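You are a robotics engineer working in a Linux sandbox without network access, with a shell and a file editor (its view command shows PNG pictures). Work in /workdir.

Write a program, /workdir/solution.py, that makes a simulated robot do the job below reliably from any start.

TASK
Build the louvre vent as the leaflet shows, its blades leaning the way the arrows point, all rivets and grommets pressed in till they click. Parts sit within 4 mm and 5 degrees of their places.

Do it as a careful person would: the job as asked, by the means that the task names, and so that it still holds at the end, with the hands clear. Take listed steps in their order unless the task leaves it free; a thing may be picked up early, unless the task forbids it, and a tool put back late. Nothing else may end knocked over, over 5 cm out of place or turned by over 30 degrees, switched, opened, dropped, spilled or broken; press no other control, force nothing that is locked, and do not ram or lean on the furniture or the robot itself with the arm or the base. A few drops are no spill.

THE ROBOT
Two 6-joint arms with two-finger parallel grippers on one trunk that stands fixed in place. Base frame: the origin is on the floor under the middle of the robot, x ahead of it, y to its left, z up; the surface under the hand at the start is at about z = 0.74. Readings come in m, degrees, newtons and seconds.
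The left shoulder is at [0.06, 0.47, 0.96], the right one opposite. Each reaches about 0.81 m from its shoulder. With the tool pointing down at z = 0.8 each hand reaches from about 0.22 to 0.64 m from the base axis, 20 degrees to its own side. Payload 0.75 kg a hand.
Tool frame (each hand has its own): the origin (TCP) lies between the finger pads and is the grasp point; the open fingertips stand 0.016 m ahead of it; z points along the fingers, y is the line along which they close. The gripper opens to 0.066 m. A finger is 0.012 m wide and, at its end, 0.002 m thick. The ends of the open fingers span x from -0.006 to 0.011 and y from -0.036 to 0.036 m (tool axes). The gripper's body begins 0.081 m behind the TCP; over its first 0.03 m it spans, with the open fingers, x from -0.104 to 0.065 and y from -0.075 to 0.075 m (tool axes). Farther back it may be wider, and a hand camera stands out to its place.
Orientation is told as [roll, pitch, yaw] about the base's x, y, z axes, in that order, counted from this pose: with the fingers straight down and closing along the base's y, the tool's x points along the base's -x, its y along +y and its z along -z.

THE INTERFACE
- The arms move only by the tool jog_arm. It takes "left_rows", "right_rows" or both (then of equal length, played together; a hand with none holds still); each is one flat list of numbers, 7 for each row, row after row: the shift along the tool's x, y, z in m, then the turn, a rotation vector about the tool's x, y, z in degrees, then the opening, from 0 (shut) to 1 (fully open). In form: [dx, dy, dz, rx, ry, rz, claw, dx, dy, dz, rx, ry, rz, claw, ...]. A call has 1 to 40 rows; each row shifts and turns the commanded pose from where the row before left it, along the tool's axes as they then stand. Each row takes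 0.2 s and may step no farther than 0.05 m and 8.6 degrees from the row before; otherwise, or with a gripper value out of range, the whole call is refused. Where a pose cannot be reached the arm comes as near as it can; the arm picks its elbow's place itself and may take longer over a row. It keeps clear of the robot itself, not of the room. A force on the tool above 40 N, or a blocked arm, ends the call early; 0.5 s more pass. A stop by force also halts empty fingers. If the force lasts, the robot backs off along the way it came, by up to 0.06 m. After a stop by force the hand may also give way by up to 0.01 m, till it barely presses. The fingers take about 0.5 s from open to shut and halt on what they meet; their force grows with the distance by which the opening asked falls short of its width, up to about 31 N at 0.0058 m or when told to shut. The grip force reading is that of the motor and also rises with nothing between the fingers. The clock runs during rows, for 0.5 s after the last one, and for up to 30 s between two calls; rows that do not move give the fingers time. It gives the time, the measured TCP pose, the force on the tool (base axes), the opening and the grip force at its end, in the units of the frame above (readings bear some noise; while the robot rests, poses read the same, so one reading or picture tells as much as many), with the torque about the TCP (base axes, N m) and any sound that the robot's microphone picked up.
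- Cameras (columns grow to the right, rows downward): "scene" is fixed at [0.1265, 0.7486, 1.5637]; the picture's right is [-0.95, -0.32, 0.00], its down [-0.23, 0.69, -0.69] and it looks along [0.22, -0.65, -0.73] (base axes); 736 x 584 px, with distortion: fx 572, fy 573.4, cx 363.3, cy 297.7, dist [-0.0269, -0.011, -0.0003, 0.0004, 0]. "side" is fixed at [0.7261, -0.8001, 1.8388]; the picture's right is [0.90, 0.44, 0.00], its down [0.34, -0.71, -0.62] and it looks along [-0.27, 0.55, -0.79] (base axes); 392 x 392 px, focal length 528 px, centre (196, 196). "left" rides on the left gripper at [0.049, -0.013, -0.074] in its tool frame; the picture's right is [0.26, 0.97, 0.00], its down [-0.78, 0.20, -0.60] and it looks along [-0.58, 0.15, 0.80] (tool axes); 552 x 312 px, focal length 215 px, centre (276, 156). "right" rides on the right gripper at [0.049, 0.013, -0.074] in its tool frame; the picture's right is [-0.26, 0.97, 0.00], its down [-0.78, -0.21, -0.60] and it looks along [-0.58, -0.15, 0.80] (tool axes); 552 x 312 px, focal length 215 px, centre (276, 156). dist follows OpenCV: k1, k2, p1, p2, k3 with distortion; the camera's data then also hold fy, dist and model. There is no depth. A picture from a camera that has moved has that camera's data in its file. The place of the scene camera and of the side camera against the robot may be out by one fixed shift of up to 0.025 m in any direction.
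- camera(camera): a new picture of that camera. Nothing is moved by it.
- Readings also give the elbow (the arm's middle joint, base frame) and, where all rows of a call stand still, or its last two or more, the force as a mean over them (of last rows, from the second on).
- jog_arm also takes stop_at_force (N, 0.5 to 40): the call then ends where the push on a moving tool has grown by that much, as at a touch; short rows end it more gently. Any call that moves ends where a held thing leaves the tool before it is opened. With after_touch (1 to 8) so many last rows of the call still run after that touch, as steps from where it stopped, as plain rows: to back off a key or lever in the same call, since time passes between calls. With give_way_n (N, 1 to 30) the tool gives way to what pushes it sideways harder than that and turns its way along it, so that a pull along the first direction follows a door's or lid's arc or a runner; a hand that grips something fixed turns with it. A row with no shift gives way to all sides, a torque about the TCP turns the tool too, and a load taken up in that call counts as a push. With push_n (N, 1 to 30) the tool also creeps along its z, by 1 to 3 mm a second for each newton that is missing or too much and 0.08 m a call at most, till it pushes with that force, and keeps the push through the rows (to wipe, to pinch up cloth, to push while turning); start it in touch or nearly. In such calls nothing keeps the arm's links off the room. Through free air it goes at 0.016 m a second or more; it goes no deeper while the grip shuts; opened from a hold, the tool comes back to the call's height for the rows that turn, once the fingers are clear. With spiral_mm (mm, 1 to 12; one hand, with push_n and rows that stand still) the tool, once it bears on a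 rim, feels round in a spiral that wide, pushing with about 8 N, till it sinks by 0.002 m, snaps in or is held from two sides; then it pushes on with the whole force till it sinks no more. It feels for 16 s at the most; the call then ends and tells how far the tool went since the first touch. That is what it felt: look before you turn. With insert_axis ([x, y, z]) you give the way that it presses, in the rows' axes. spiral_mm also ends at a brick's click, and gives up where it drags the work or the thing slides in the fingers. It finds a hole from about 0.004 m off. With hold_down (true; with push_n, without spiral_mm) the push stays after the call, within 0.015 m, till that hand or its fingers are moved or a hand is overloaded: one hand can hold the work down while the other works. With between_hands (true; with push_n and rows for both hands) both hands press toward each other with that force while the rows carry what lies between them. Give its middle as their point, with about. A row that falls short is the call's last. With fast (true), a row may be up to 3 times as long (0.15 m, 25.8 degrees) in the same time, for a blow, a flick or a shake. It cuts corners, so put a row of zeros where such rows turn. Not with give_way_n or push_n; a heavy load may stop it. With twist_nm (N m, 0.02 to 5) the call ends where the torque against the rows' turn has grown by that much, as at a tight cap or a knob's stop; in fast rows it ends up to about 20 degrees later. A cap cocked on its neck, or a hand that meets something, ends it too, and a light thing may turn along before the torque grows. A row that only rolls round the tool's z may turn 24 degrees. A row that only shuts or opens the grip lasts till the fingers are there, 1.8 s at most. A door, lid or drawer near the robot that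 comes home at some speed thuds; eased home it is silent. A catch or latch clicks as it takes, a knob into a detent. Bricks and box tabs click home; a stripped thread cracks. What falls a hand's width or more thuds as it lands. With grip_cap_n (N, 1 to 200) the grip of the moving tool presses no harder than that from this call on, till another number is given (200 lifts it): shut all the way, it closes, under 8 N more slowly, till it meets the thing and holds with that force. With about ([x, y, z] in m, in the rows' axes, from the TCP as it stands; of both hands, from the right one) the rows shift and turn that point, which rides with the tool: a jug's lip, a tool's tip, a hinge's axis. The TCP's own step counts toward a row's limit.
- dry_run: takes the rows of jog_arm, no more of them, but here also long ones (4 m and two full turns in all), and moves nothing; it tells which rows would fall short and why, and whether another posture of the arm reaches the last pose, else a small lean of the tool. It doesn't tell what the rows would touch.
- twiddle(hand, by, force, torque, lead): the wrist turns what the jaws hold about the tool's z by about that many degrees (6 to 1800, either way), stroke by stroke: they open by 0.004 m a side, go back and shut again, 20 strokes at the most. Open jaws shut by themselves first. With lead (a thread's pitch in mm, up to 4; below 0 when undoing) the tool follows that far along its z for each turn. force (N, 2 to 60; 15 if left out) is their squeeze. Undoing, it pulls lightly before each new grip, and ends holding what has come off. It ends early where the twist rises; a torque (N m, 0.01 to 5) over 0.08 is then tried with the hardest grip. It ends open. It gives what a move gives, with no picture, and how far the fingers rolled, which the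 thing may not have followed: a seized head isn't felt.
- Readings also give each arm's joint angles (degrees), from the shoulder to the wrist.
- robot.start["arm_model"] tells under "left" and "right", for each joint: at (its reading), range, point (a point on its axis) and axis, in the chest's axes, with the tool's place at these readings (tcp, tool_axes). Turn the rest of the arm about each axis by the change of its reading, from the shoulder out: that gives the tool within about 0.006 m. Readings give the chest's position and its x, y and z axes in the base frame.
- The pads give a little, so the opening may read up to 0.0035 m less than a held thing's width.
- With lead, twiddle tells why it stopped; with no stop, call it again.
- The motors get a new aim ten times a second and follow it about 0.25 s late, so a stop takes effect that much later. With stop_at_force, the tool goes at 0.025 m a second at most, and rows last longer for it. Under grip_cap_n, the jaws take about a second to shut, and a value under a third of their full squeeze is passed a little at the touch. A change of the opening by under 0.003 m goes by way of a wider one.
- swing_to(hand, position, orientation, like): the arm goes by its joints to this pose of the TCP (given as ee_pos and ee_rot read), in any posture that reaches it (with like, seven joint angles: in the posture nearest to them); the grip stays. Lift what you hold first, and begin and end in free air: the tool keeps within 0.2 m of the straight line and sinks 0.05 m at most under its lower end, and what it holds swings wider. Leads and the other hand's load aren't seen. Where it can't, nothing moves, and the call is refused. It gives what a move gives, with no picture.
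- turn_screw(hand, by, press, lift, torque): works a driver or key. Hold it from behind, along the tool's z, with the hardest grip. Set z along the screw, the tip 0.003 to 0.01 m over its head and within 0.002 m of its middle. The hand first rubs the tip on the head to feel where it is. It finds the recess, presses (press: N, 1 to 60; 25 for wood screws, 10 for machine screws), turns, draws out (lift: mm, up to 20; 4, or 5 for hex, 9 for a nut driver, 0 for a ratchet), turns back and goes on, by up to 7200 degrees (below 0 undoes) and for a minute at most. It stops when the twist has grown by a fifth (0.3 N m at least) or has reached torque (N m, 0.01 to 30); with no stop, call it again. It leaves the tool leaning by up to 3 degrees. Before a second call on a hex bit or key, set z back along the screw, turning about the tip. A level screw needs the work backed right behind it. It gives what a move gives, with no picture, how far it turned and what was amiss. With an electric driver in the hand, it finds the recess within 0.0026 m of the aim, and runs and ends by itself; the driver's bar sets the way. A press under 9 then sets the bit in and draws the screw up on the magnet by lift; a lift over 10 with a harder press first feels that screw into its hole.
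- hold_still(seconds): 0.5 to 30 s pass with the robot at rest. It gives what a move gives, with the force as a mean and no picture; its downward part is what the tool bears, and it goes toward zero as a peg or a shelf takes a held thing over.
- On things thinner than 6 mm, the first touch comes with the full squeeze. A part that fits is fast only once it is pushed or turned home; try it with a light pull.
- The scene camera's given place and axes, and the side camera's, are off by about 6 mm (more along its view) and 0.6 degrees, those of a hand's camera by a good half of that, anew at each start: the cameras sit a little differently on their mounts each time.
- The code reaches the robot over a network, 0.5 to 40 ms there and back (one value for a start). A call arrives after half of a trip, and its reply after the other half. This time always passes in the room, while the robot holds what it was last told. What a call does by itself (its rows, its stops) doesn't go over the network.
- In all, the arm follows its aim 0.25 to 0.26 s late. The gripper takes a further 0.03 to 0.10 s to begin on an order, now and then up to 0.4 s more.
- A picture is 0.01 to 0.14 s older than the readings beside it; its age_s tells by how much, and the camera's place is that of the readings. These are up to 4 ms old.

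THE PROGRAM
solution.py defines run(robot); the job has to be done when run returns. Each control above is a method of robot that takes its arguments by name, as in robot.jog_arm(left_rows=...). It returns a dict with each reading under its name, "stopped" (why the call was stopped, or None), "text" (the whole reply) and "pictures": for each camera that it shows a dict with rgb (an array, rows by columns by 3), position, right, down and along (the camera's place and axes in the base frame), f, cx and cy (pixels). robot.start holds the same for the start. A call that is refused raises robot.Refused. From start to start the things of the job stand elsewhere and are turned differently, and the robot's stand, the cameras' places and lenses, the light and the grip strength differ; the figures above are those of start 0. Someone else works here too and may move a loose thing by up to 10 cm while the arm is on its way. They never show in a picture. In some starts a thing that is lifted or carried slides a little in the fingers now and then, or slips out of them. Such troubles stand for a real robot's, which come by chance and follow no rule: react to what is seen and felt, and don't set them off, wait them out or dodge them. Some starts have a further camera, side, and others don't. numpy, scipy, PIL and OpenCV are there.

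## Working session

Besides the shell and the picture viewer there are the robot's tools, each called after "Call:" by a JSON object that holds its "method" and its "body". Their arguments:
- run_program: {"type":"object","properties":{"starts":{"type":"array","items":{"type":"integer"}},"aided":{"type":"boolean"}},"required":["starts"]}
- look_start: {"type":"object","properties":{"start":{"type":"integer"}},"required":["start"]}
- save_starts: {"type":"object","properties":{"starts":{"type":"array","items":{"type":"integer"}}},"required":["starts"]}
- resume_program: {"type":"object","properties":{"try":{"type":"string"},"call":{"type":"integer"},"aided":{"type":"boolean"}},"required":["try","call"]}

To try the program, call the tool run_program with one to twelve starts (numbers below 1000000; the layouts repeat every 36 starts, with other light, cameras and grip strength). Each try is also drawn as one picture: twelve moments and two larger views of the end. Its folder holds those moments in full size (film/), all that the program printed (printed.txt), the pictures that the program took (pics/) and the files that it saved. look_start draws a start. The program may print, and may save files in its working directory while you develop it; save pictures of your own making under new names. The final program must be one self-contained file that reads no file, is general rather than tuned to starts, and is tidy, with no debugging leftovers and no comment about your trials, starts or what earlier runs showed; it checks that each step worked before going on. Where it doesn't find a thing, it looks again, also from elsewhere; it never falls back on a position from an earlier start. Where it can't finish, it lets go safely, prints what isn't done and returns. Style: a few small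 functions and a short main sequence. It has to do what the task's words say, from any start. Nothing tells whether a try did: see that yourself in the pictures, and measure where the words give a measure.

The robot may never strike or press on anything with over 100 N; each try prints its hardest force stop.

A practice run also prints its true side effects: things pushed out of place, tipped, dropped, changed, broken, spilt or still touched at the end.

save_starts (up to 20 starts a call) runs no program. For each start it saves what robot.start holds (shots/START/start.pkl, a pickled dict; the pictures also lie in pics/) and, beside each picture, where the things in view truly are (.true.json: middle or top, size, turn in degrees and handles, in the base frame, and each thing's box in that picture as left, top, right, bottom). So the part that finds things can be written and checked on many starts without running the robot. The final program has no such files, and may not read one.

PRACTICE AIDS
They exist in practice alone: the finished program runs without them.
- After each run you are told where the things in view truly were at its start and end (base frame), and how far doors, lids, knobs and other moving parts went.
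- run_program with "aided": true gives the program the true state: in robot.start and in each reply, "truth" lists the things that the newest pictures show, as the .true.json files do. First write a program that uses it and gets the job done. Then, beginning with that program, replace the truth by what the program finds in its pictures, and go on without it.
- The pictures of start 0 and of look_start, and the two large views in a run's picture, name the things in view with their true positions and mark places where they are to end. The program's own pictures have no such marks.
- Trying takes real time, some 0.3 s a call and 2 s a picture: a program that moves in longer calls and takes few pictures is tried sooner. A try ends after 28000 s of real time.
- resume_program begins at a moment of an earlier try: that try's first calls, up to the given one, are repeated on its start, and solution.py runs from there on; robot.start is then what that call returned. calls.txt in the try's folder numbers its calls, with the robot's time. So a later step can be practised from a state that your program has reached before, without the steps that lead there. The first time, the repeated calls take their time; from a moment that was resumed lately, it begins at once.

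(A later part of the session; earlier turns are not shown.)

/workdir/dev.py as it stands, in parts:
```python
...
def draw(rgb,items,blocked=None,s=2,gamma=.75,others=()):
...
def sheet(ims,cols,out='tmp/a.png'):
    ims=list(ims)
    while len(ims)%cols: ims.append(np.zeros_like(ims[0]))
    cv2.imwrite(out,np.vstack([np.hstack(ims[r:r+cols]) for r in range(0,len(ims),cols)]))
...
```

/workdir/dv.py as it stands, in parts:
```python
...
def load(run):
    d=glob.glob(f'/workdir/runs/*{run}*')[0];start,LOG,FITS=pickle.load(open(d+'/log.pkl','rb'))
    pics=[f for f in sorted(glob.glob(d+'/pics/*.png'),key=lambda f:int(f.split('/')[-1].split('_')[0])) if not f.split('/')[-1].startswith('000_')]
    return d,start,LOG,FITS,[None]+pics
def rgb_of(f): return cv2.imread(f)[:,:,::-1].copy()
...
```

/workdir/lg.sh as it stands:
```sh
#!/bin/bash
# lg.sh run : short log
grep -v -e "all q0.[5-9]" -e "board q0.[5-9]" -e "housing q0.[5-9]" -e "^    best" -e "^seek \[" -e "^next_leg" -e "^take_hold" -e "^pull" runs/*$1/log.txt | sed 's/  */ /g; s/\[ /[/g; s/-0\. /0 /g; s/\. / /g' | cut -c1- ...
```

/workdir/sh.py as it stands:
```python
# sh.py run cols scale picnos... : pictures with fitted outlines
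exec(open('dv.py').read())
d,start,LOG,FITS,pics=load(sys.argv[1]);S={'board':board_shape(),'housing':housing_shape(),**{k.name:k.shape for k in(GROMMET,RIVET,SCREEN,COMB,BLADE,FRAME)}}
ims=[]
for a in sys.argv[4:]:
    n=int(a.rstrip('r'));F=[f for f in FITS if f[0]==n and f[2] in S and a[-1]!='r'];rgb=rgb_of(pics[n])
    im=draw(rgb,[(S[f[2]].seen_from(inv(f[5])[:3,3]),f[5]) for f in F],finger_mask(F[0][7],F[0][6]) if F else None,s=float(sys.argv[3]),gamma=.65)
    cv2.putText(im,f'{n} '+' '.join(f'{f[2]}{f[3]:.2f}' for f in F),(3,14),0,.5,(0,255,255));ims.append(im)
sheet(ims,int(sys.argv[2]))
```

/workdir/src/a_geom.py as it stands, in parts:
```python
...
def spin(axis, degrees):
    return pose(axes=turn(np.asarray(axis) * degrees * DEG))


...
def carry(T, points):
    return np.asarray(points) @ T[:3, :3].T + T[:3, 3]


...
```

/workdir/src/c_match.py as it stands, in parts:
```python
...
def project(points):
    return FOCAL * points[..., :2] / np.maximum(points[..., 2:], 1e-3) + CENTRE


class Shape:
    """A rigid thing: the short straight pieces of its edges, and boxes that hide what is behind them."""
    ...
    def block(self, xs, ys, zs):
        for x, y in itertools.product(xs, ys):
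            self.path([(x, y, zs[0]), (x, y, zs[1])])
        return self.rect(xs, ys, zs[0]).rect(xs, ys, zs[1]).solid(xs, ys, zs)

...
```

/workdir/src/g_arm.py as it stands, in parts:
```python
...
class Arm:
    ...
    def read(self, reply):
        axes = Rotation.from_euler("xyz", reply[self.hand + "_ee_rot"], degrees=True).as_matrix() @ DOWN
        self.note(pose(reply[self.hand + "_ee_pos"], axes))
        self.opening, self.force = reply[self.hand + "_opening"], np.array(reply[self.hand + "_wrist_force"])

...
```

```bash
cd /workdir; ./lg.sh 011_start4 ; echo ------; ./lg.sh 011_start34; cat dv.py
```

```text
mode 2
 pic 4 l frame q0.76 [0 0 -0.1 -0.3 0 0 ]
seek -> [call 9 t19] [[7.0, 313.0, -1.0, 1.0, 179]]
slide_board -> [call 42 t85] [-5.7 -5.5 -0.5 0 -0.1 -0.4]
next_move -> [call 42 t85] screen right cost 7.5 lean 10>10 from [42 -285.5 0 ] to [-186 0 46.5] final False
 pic 11 r screen q0.72 [2.3 -1.5 -0.7 0.4 -0.1 0.1]
 pic 12 r screen q0.70 [-0.2 0.2 -0.2 -0.1 0 0.1]
 pic 13 r screen q0.68 [-0.2 -0.3 0.2 0.2 0.4 -0.2]
 pic 14 r screen q0.69 [0.3 0 0 0 -0.2 0.1]
 in [0.1 0.6 1.7 0.1 0 -0.1] > [0.4 0.4 1.4 0 -0.1 0 ] push 0.0 F [-0.4 0.8 2 ]
 pic 15 r screen q0.71 [1.3 1 0.2 0.1 -0.3 0.8]
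sits -> [call 64 t121] True screen [1.2 0.7 0.2 0.2 -0.3 0.8]
next_move -> [call 64 t121] screen left cost 1.3 lean 10>10 from [-184.8 0.7 46.7] to [0 0 4.] final True
 pic 16 l screen q0.69 [0.3 0.8 0.1 0 -0.1 -0.2]
 pic 17 l screen q0.66 [0.1 0.8 -0.4 0 -0.1 -0.1]
TROUBLE [call 73 t145] pick the screen was not gripped
FAILED fit_screen the screen was not gripped
TROUBLE [call 76 t149] next_move no hand can bring the comb to its place
FAILED fit_combs no hand can bring the comb to its place
next_move -> [call 76 t149] blade right cost 4.4 lean 0>36 from [-65 -285.5 0 ] to [-182.5 -1.5 25.5] final True
 pic 18 r blade q0.68 [1.1 0 0.1 0 -0.2 0.4]
 pic 19 r blade q0.70 [0.1 -0.3 0.1 0 0 0 ]
 pic 20 r blade q0.59 [-0.3 0 0.1 0 1 -0.1]
 pic 21 r blade q0.57 [-0.4 0.1 0 0.1 0.5 0.1]
 in [0 0.2 38.1 0.3 0.2 0.2] > [-4.2 0.2 32.8 0.2 0.4 0 ] push 0.0 F [-5.2 -7.1 7.3]
 pic 22 r blade q0.60 [-0.1 0.4 0.1 0.7 0.2 -0.2]
 in [-0.5 0 39.8 -0.1 0.1 -0.3] > [-5 0.3 33.3 0.2 0.8 -0.4] push 0.0 F [-2.6 -7.6 8.2]
 pic 23 r blade q0.61 [-0.1 0.2 0.1 0.4 0.2 -0.1]
 in [-0.7 0.8 38.7 0.2 -0.1 -0.1] > [-5.5 1.7 33.7 0.5 0.5 -0.2] push 0.0 F [-2.3 -6.9 7.8]
 pic 24 r blade q0.60 [0 0.3 0 0.5 0.1 -0.1]
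 in [0.3 -0.3 38.8 -0.2 0 0.1] > [-5.8 1.7 33.4 0.3 0.9 -0.1] push 0.0 F [-4.1 -6.5 8.5]
 pic 25 r blade q0.62 [-0.1 0.1 0 0.2 0.1 -0.1]
 in [-0.9 -0.5 39.3 0.1 0 -0.1] > [-5.7 0.6 33.2 0.3 0.8 -0.2] push 0.0 F [-3.5 -6.9 9.1]
 pic 26 r blade q0.63 [0 0 0 0 0 -0.1]
 in [-0.5 1 39.3 -0.1 0.2 0 ] > [-5.3 2.6 33.9 0.3 0.6 -0.1] push 0.0 F [-3.5 -6.8 7.3]
TROUBLE [call 121 t220] put the blade does not go in
FAILED fit_blades the blade does not go in
------
mode 3
 pic 4 l frame q0.74 [0 0 -0.2 0 0 0 ]
seek -> [call 9 t18] [[11.0, 296.0, -3.0, 1.0, 179]]
slide_board -> [call 31 t64] [-7.2 9.5 0 0 0 -0.2]
next_move -> [call 31 t64] grommet right cost 0.8 lean 10>10 from [-205 189.5 12.8] to [55 -122.3 8 ] final True
 pic 8 r grommet q0.63 [0.7 0.3 0 0.1 0 0 ]
 pic 9 r grommet q0.65 [0.4 0.2 -0.2 0.1 0 0 ]
 pic 10 r grommet q0.61 [-0.1 0 -0.7 0.4 -0.1 0 ]
 pic 11 r grommet q0.61 [0 0 -0.1 0.1 0.1 0 ]
 in [0.8 -0.1 9.1 0.3 -0.1 0.2] > [-0.4 -0.6 1.2 0 0.1 0.2] push 0.0 F [-0.3 -0.9 4.4]
 ! call 45 t90.0 None heard: snap
 in [-0.4 -0.6 1.2 0 0.1 0.2] > [-0.2 -0.3 0.5 0 0.1 0.2] push 0.0 F [-6.2 -3.2 2.7]
 pic 12 r grommet q0.65 [0.3 -0.1 0.7 0.1 -0.1 0 ]
sits -> [call 50 t95] True grommet [0.3 -0.1 0.6 0.1 -0.1 0 ]
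next_move -> [call 50 t95] grommet right cost 1.8 lean 20>20 from [-205 244.5 12.8] to [-55 -122.3 8 ] final True
 pic 13 r grommet q0.60 [1 0 -0.8 -0.1 0 0 ]
 pic 14 r grommet q0.61 [0.2 0.3 -0.7 -0.1 0.1 0 ]
 pic 15 r grommet q0.66 [0.3 0.2 0.3 -1.4 0.3 0.1]
 pic 16 r grommet q0.64 [0 0 0 -0.5 0.1 0 ]
 in [0.8 0.6 9.6 0.1 -0.1 0 ] > [1.2 1.4 4 0.5 -0.2 0.2] push 0.0 F [-2.8 -3.2 12.5]
 pic 17 r grommet q0.65 [0 -0.2 0 -0.6 0.1 0 ]
 in [-0.7 0.1 8.9 0.2 0.2 0.2] > [2.3 1.9 6 0.7 -0.5 -0.1] push 0.0 F [-4.2 -3.6 12.2]
 pic 18 r grommet q0.66 [0 -0.1 0 -0.3 0.1 0 ]
 in [0.3 0.4 8.7 0 0 0.1] > [2 2.2 5.7 0.5 -0.4 0.2] push 0.0 F [-3.5 -1.9 9.7]
 pic 19 r grommet q0.63 [0 -0.1 0 -0.2 0 0 ]
 in [-1.2 0.1 9.9 0.2 0 0.1] > [0.2 0.7 3.8 0.4 -0.4 0.3] push 0.0 F [-5.3 -4.7 9.2]
 pic 20 r grommet q0.66 [0 0 0 -0.1 0 0 ]
 in [0 1.2 9.7 0.1 -0.2 -0.1] > [1.5 2.2 5.5 0.5 -0.5 0 ] push 0.0 F [-4.7 -4.1 12.1]
 pic 21 r grommet q0.65 [0 0 0 -0.1 0 0 ]
 in [0.1 -1.5 9.6 -0.2 0.1 0 ] > [-0.3 -0.3 1.1 0.1 0.2 -0.1] push 0.0 F [-1.8 -1.7 4.6]
 ! call 90 t152.6 None heard: snap
 in [-0.3 -0.3 1.1 0.1 0.2 -0.1] > [-0.7 -0.2 -0.1 0.2 0.2 0 ] push 0.0 F [-4.7 -2.2 4.2]
 pic 22 r grommet q0.67 [0.1 0 0.3 0.1 0 0 ]
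sits -> [call 95 t158] True grommet [0.1 0 0.3 0.1 0 0 ]
next_move -> [call 95 t158] grommet left cost 3.0 lean 30>30 from [-205 299.5 12.8] to [55 122.3 8 ] final True
 pic 23 l grommet q0.68 [1.1 3.5 1.9 0.2 0.2 -0.5]
 pic 24 l grommet q0.68 [0.2 0.2 0.2 0.1 0 0 ]
 pic 25 l grommet q0.56 [-0.1 -0.3 1 0.3 -0.2 0 ]
 pic 26 l grommet q0.58 [0 0 0.1 0.1 -0.2 0 ]
 in [-0.3 0.7 9.3 0.2 0.1 0.2] > [0 -1.2 1.1 -0.1 0.1 0.1] push 0.0 F [-6.7 6.2 2.4]
 in [0 -1.2 1.1 -0.1 0.1 0.1] > [-0.5 -1.2 1.4 -0.2 0.1 -0.3] push 0.0 F [4 -3.4 0.6]
 in [-0.5 -1.2 1.4 -0.2 0.1 -0.3] > [-0.2 -1.2 0.4 -0.3 0.1 -0.1] push -5.0 F [0.8 0.1 9.5]
 in [-0.2 -1.2 0.4 -0.3 0.1 -0.1] > [-0.2 -1.2 0.4 -0.3 0 -0.2] push -10.0 F [4.2 -3.3 12 ]
 in [-0.2 -1.2 0.4 -0.3 0 -0.2] > [-0.2 -1.2 0.3 -0.5 -0.1 -0.3] push -15.0 F [4.7 -4.1 13.3]
 in [-0.2 -1.2 0.3 -0.5 -0.1 -0.3] > [-0.1 -1.1 0.3 -0.4 -0.1 -0.1] push -20.0 F [1.2 -1 16.1]
 in [-0.1 -1.1 0.3 -0.4 -0.1 -0.1] > [-0.1 -1.1 0.2 -0.3 0 -0.3] push -26.0 F [4.3 -5.7 20.9]
TROUBLE [call 118 t200] press the grommet does not click
FAILED fit_grommets the grommet does not click
next_move -> [call 121 t204] screen right cost 0.6 lean 10>10 from [42 -285.5 0 ] to [0 0 4.] final True
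 pic 27 r screen q0.72 [1.9 -1 -0.9 0.1 -0.3 0.3]
 pic 28 r screen q0.68 [-0.1 0.3 -0.4 0 -0.1 0 ]
TROUBLE [call 128 t224] pick the screen was not gripped
FAILED fit_screen the screen was not gripped
next_move -> [call 131 t228] frame left cost 13.7 lean 10>10 from [11.2 295.8 -3.1] to [10 275 0.] final False
 pic 29 l frame q0.71 [2.8 1 0.1 0.8 0.2 -0.4]
 pic 30 l frame q0.70 [-0.5 -0.5 0.2 -0.1 -0.1 0 ]
 pic 31 l frame q0.62 [-0.6 0.2 -0.8 -1 0.2 0.2]
 pic 32 l frame q0.66 [0 0 0 -0.1 0.1 0 ]
 in [0.3 -0.4 3.1 -0.1 0.1 0 ] > [-0.1 -1.1 -2.2 -0.3 0.1 0 ] push 0.0 F [1.9 -1.2 0.6]
 pic 33 l frame q0.69 [-1.2 -0.8 -2.2 0.5 0.4 0.2]
sits -> [call 152 t270] True frame [-1.1 -0.7 -1.9 0.5 0.4 0.2]
next_move -> [call 152 t270] frame left cost 5.9 lean 30>30 from [9.3 276.1 -1.9] to [0 0 51.] final True
 pic 34 l frame q0.73 [-1.3 0.3 0.6 -1 -0.4 -0.2]
 pic 35 l frame q0.72 [0 0.4 -0.5 -0.4 -0.4 -0.1]
 pic 36 l frame q0.69 [-0.4 0.2 -0.4 0 -0.4 0 ]
 pic 37 l frame q0.71 [-0.1 0 0 0 0.1 0 ]
 in [-0.8 -1.2 13.9 0 0 0 ] > [-0.5 -0.1 1.9 0 0 0.1] push 0.0 F [1 -3.4 1 ]
 in [-0.5 -0.1 1.9 0 0 0.1] > [-0.3 -0.1 0.4 0 -0.1 0 ] push 0.0 F [-0.7 -1.6 4.6]
 pic 38 l frame q0.72 [0.2 0 0.3 -0.3 -0.2 -0.2]
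sits -> [call 176 t308] True frame [0.2 0 0.3 -0.3 -0.2 -0.2]
import pickle,glob,json,sys,time,build
exec(build.core)
np.set_printoptions(precision=2,suppress=True,linewidth=200)
_d=open('/workdir/dev.py').read();exec(_d[_d.index('def campose'):])
def load(run):
    d=glob.glob(f'/workdir/runs/*{run}*')[0];start,LOG,FITS=pickle.load(open(d+'/log.pkl','rb'))
    pics=[f for f in sorted(glob.glob(d+'/pics/*.png'),key=lambda f:int(f.split('/')[-1].split('_')[0])) if not f.split('/')[-1].startswith('000_')]
    return d,start,LOG,FITS,[None]+pics
def rgb_of(f): return cv2.imread(f)[:,:,::-1].copy()
def aims(LOG):
    A={}
    for n,(name,k,r) in enumerate(LOG):
        if isinstance(r,str): continue
        if name=='swing_to': A[k['hand']]=pose(k['position'],Rotation.from_euler('xyz',k['orientation'],degrees=True).as_matrix()@DOWN)
        for h in('left','right'):
            for row in np.reshape(k.get(h+'_rows',[]),(-1,7)): A[h]=A[h]@nudge(np.r_[row[:3],row[3:6]*DEG])
        yield n+1,name,k,r,dict(A)
```

```bash
cd /workdir; export OMP_NUM_THREADS=1 OPENBLAS_NUM_THREADS=1; grep -h take_hold runs/011_start4/log.txt runs/011_start34/log.txt runs/011_start15/log.txt | cut -c1-150; python3 sh.py 011_start34 2 1.7 27 28 25 26
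```

```text
take_hold -> [call 15 t40] opening 13.7 err [-0.2  0.4  0.8 -0.1 -0.1 -0.1] q [51.9 35.  96.7 -2.5 46.9 53.3]
take_hold -> [call 34 t75] opening 13.7 err [-0.1  0.1  0.6 -0.2 -0.   0.2] q [62.3 51.1 64.   2.1 65.4 61.7]
take_hold -> [call 48 t97] opening 10.8 err [ 0.7 -0.3 -0.2 -0.1  0.1  0.1] q [30.  43.5 79.4 -3.8 49.4 33.7]
take_hold -> [call 73 t145] opening 11.1 err [ 0.5  0.9  0.1 -0.1 -0.1 -0.1] q [ 65.7  28.9  96.9 -14.8  49.4  76.5]
take_hold -> [call 86 t172] opening 2.3 err [-0.5 -0.6  0.3  0.2 -0.1 -0.1] q [ 35.3  30.2  97.2   2.7  53.3 -55. ]
take_hold -> [call 18 t49] opening 14.0 err [ 0.1  0.   1.1 -0.1  0.   0.1] q [55.  40.3 86.3  0.6 50.8 53.6]
take_hold -> [call 37 t75] opening 16.5 err [-0.1  0.2  0.4  0.1 -0.2  0.1] q [69.4 48.4 68.2  1.7 50.9 -9.8]
take_hold -> [call 56 t107] opening 16.7 err [-1.2 -0.2 -0.1  0.3 -0.3  0.1] q [ 69.   53.4  59.9  11.   45.8 -30.2]
take_hold -> [call 103 t179] opening 16.9 err [ 0.1 -0.3 -0.   0.1 -0.  -0.4] q [  37.8   21.4  127.7   60.2   37.5 -120.9]
take_hold -> [call 128 t224] opening 11.1 err [-0.  -0.5  0.2  0.  -0.2  0.1] q [ 8.1 33.2 99.8 -0.6 34.   5.3]
take_hold -> [call 138 t250] opening 22.7 err [-0.3  0.1 -0.1 -0.1 -0.1 -0.2] q [  21.7   44.4   78.6   11.    66.8 -156.6]
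take_hold -> [call 158 t280] opening 22.8 err [-0.4  0.1 -0.   0.   0.1 -0.2] q [ 16.4  49.9  72.3  42.3  53.1 -87.4]
take_hold -> [call 16 t44] opening 13.7 err [-0.1  0.2  0.2 -0.1 -0.   0. ] q [53.9 39.4 87.1 -0.7 53.1 52.2]
take_hold -> [call 36 t80] opening 14.0 err [-0.3  0.7  0.6 -0.1  0.1  0.1] q [61.3 45.6 75.6 -2.3 59.5 58.2]
take_hold -> [call 52 t110] opening 13.8 err [-0.1 -0.1  0.7 -0.  -0.1 -0.1] q [58.9 34.9 96.1 -0.5 48.6 57.1]
take_hold -> [call 67 t134] opening 10.9 err [-0.5 -0.5  0.3  0.2 -0.3 -0.1] q [ 21.   32.5 102.4 -11.5  31.   28. ]
take_hold -> [call 81 t158] opening 2.4 err [-0.1  0.2  1.  -0.1 -0.1 -0.1] q [ 24.3  21.1 114.2   0.2  44.9 -67.6]
take_hold -> [call 114 t211] opening 2.4 err [ 0.5  0.4  0.5 -0.   0.1 -0.1] q [ 26.5  17.2 120.8  -0.1  42.3 -65.2]
take_hold -> [call 135 t246] opening 2.4 err [-0.2 -0.9  0.7  0.1 -0.2  0. ] q [ 28.8  13.7 126.8   0.4  39.6 -63.2]
```

View /workdir/tmp/a.png

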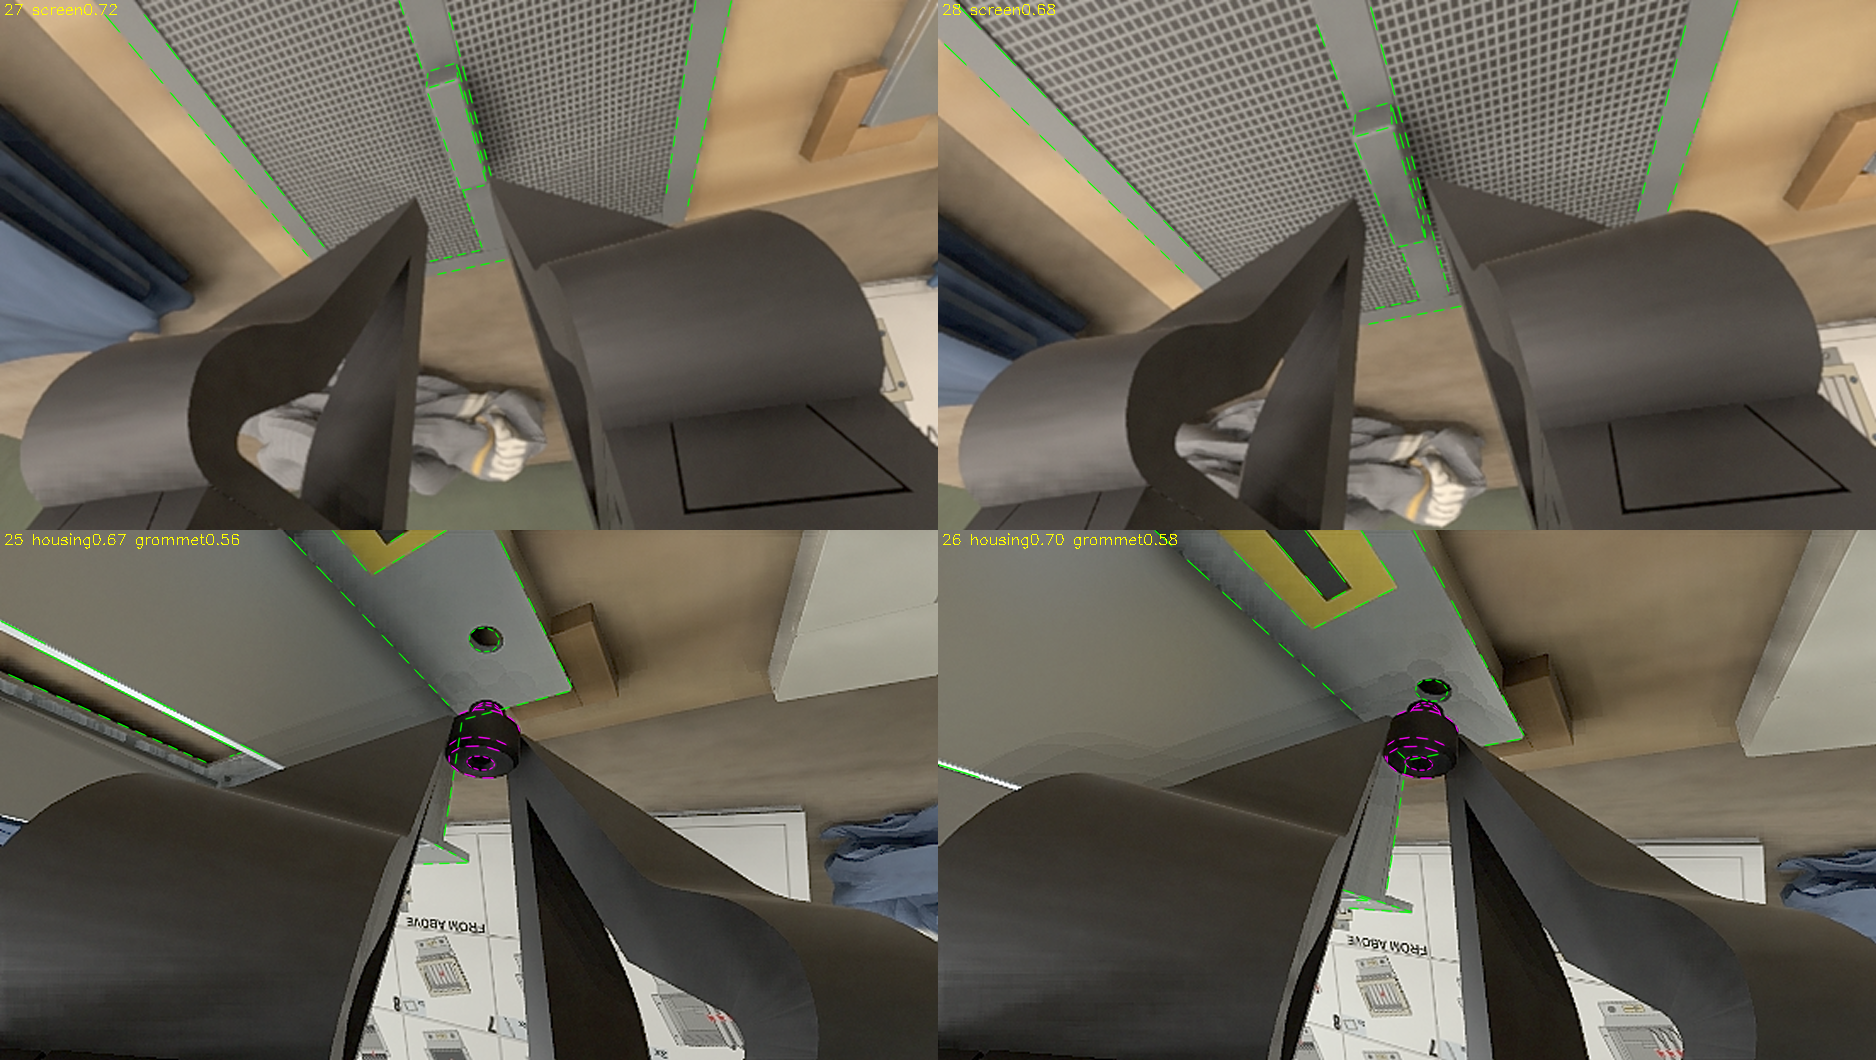

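```bash
cd /workdir; export OMP_NUM_THREADS=1 OPENBLAS_NUM_THREADS=1; python3 sh.py 011_start35 2 1.7 53 56 57 57r 65 66
```

```text
(no output)
```

View /workdir/tmp/a.png

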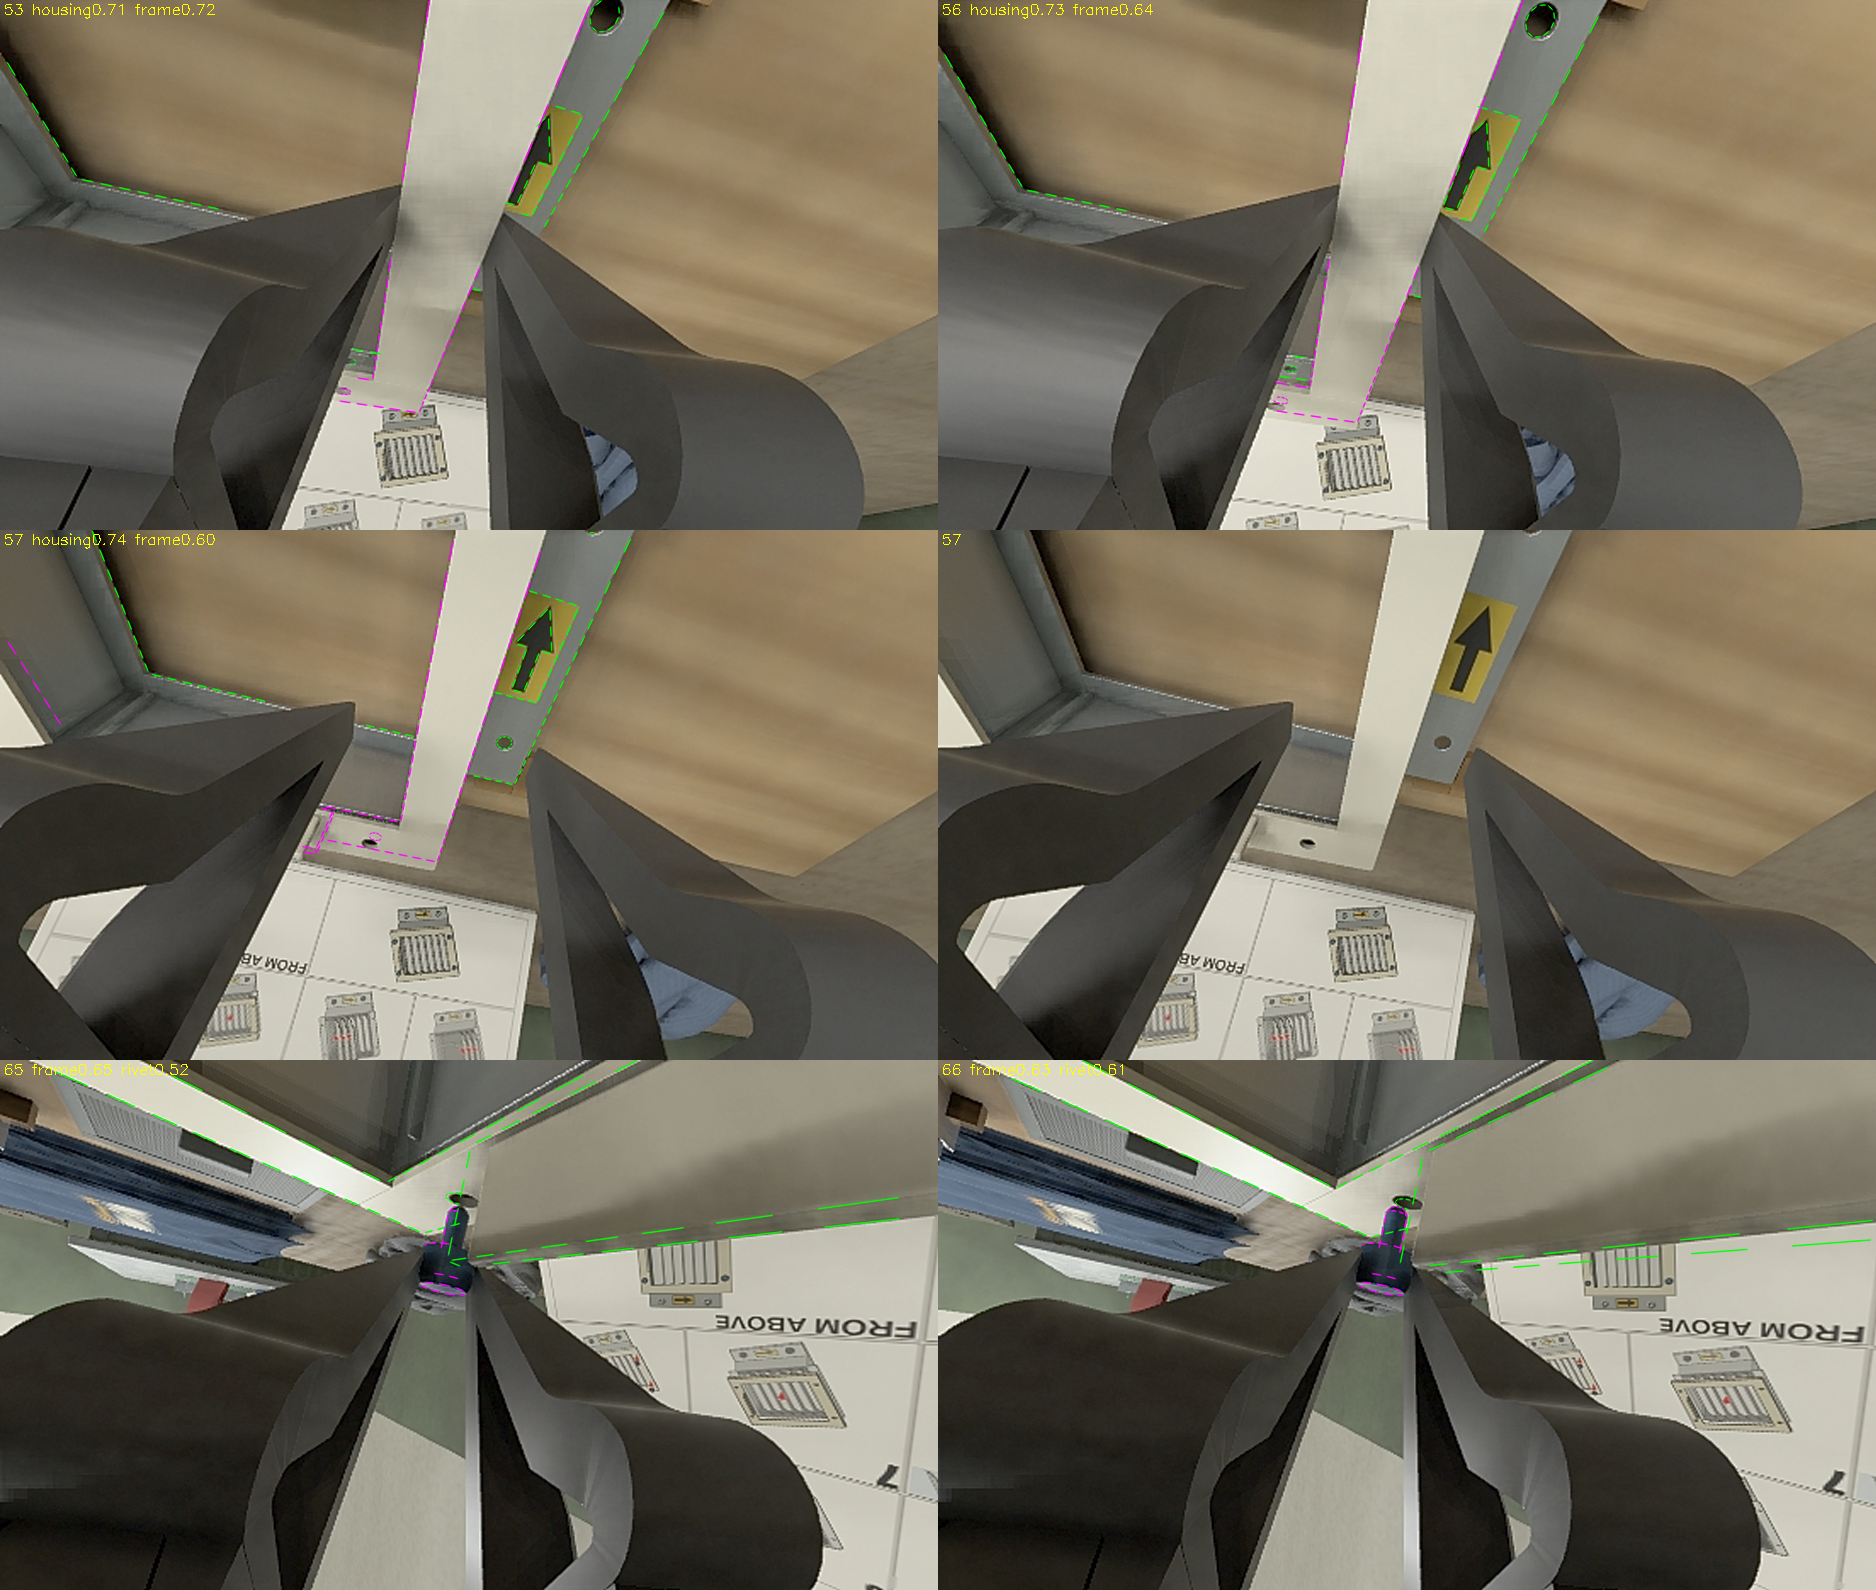

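```bash
cd /workdir; export OMP_NUM_THREADS=1 OPENBLAS_NUM_THREADS=1; grep -n -B8 "TROUBLE" runs/011_start15/log.txt | head -14 | cut -c1-140; python3 sh.py 011_start15 2 1.7 15 16 4 4r; cat shots/0/pics/000_scene.true.json | head -c 700
```

```text
38-slide_board -> [call 60 t121] [-5.7 -2.1 -0.3 -0.  -0.1 -0.6]
39-next_move -> [call 60 t121] screen right cost 1.7 lean 15>15 from [  42.  -285.5    0. ] to [0. 0. 4.] final True
40-    pic 14 r screen q0.72 [ 0.1  1.5 -2.3 -0.2 -0.1  0.4]
41-    pic 15 r all q0.70 [-3.8  0.8  0.1 -0.  -0.   0.3]
42-    pic 15 r screen q0.70 [-0.1  0.1 -0.3 -0.1 -0.1  0. ]
43-take_hold -> [call 67 t134] opening 10.9 err [-0.5 -0.5  0.3  0.2 -0.3 -0.1] q [ 21.   32.5 102.4 -11.5  31.   28. ]
44-    pic 16 r all q0.65 [-0.8 -0.  -0.4  0.   0.1 -0.1]
45-    pic 17 r all q0.65 [-0.1 -0.  -0.  -0.   0.   0. ]
46:TROUBLE [call 71 t140] check_hold the screen's place is not seen
47-FAILED fit_screen the screen's place is not seen
48:TROUBLE [call 74 t145] next_move no hand can bring the comb to its place
--
106-    pic 33 r housing q0.61 [ 0.1 -0.   0.1 -0.  -0.   0. ]
107-    pic 33 r blade q0.67 [-0.1  0.2 -0.1  0.3  0.2 -0.1]
{"time_s": 0.0, "things": [{"name": "insect screen", "centre": [0.567, -0.265, 0.761], "size": [0.181, 0.153, 0.018], "yaw": -90.0, "tilt": 0, "foot_top_z": [0.752, 0.77], "box": [286, 159, 375, 217]}, {"name": "slotted blade comb", "centre": [0.37, 0.02, 0.775], "size": [0.011, 0.162, 0.047], "yaw": 0.0, "tilt": 0, "foot_top_z": [0.752, 0.799], "box": [356, 245, 389, 320]}, {"name": "slotted blade comb", "centre": [0.315, 0.02, 0.775], "size": [0.011, 0.162, 0.047], "yaw": 0.0, "tilt": 0, "foot_top_z": [0.752, 0.799], "box": [384, 251, 415, 327]}, {"name": "louvre blade", "centre": [0.305, -0.265, 0.775], "size": [0.181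, 0.003, 0.047], "yaw": -90.0, "tilt": 0, "foot_top_z": [0.752, 0.799], 
```

View /workdir/tmp/a.png

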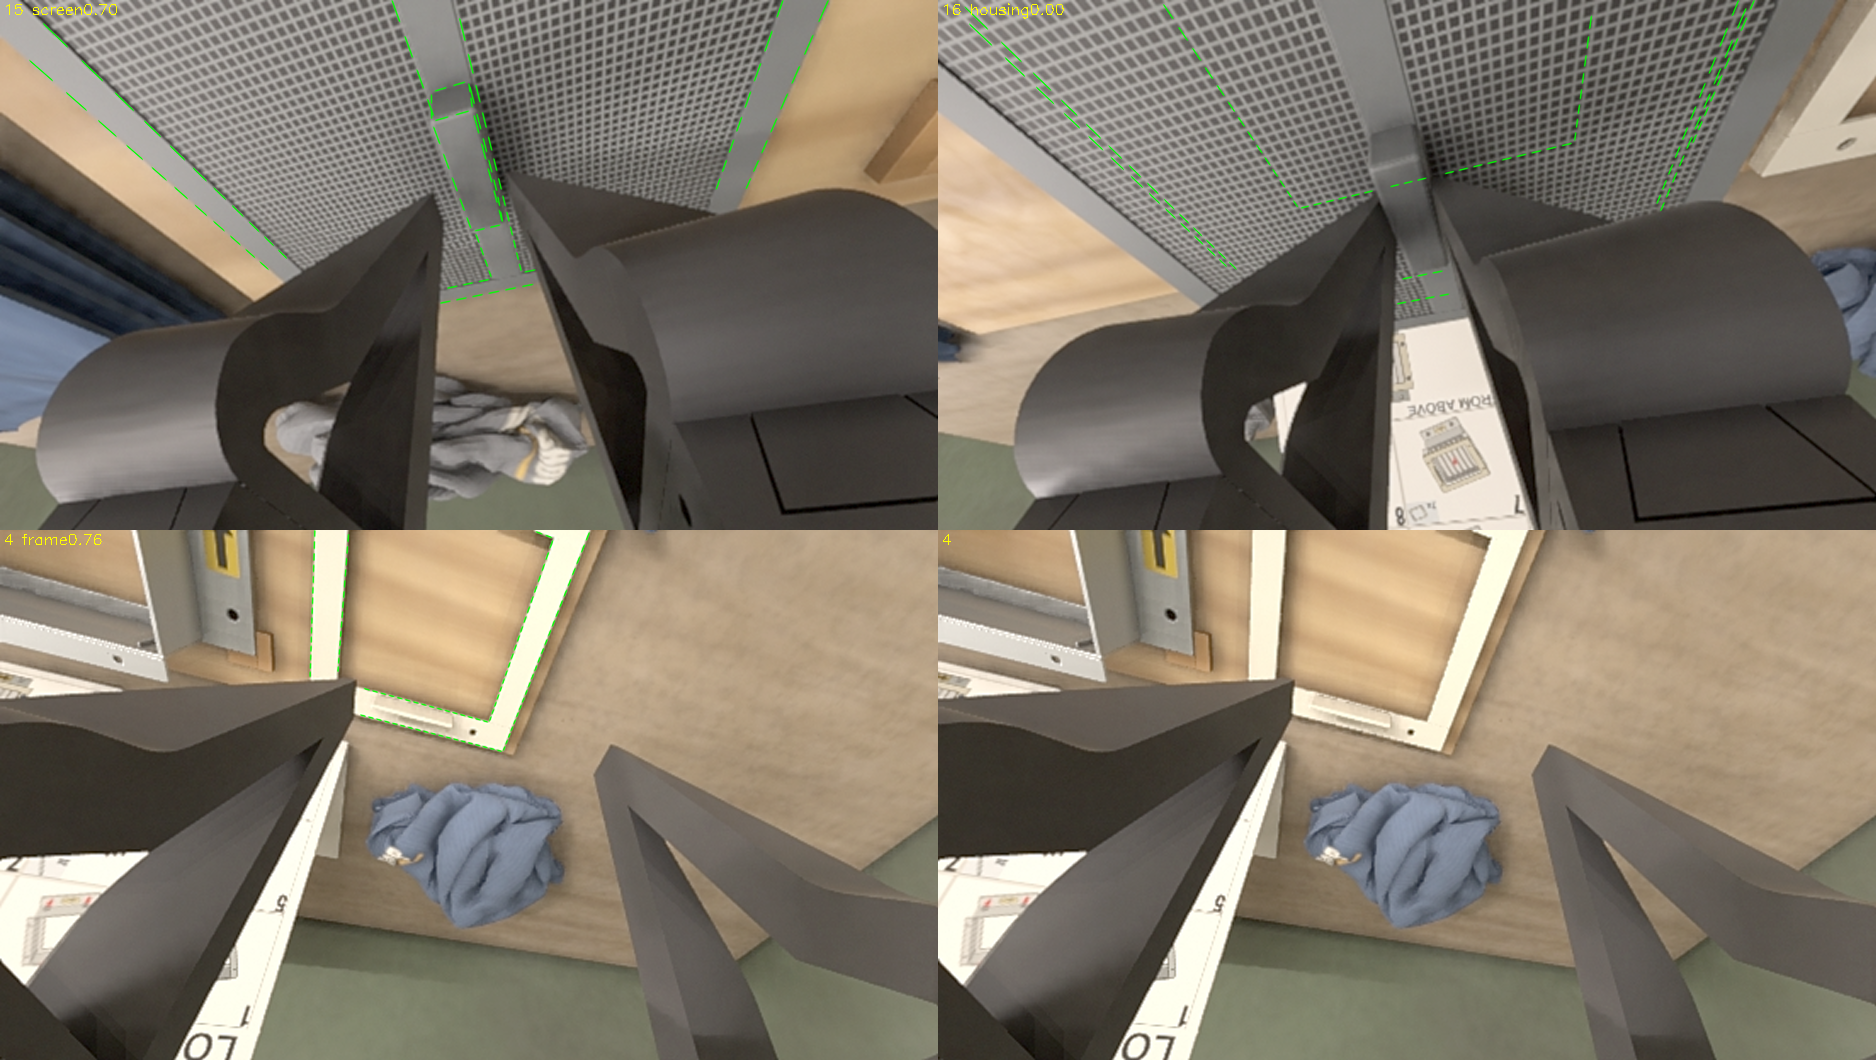

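```bash
cd /workdir; export OMP_NUM_THREADS=1 OPENBLAS_NUM_THREADS=1; cat > t15.py <<'E'
exec(open('dv.py').read())
ims=[]
for run,n,flip in (('011_start15',4,1),('011_start4',4,1),('011_start35',50,0),('011_start35',62,0),('011_start34',33,0),('011_start34',34,0),('011_start34',29,0),('011_start34',38,0)):
    d,start,LOG,FITS,pics=load(run);F=[f for f in FITS if f[0]==n and f[2]=='frame'][-1]
    if 'start34' in run: flip=1
    T=F[5]@spin(Z,180*flip);rgb=rgb_of(pics[n])
    tab=Shape().block((88,94),(-40,40),(12,35))
    c=project(carry(T,np.array([.091,0,.02])))
    im=draw(rgb,[(tab,T)],None,s=3,gamma=1.0)
    x,y=np.clip(c*3-[300,200],0,[552*3-600,312*3-400]).astype(int);ims.append(im[y:y+400,x:x+600].copy());print(run,n,c)
sheet(ims,3)
E
python3 t15.py; sed -n '/def draw/,/def rectify/p' dev.py
```

```text
011_start15 4 [242.  110.2]
011_start4 4 [260.69 118.5 ]
011_start35 50 [135.6  181.71]
011_start35 62 [425.34  45.46]
011_start34 33 [627.33 -66.7 ]
011_start34 34 [ -45.85 -278.01]
011_start34 29 [619.38 -66.98]
011_start34 38 [ -35.   -274.51]
def draw(rgb,items,blocked=None,s=2,gamma=.75,others=()):
    im=cv2.resize((255*(rgb[:,:,::-1]/255.)**gamma).astype(np.uint8),None,fx=s,fy=s,interpolation=cv2.INTER_CUBIC)
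    if blocked is None: blocked=np.zeros(rgb.shape[:2],bool)
    img=np.zeros(rgb.shape,np.float32)
    for k,(S,T) in enumerate(items):
        pr=Probes(img,blocked,S,T,list(others)+[it for j,it in enumerate(items) if j!=k],4)
        for e in project(carry(T,S.edges[pr.index])):
            a,b=(e+.5)*s-.5; a,b=a*.8+b*.2,a*.2+b*.8
            cv2.line(im,tuple((a*16).astype(int).tolist()),tuple((b*16).astype(int).tolist()),[(0,255,0),(255,0,255),(255,255,0),(0,0,255)][k%4],1,cv2.LINE_AA,4)
    return im
def sheet(ims,cols,out='tmp/a.png'):
    ims=list(ims)
    while len(ims)%cols: ims.append(np.zeros_like(ims[0]))
    cv2.imwrite(out,np.vstack([np.hstack(ims[r:r+cols]) for r in range(0,len(ims),cols)]))
def rectify(rgb,T,o,u,v,ur,vr,s=4,gamma=.6,grid=10):
```

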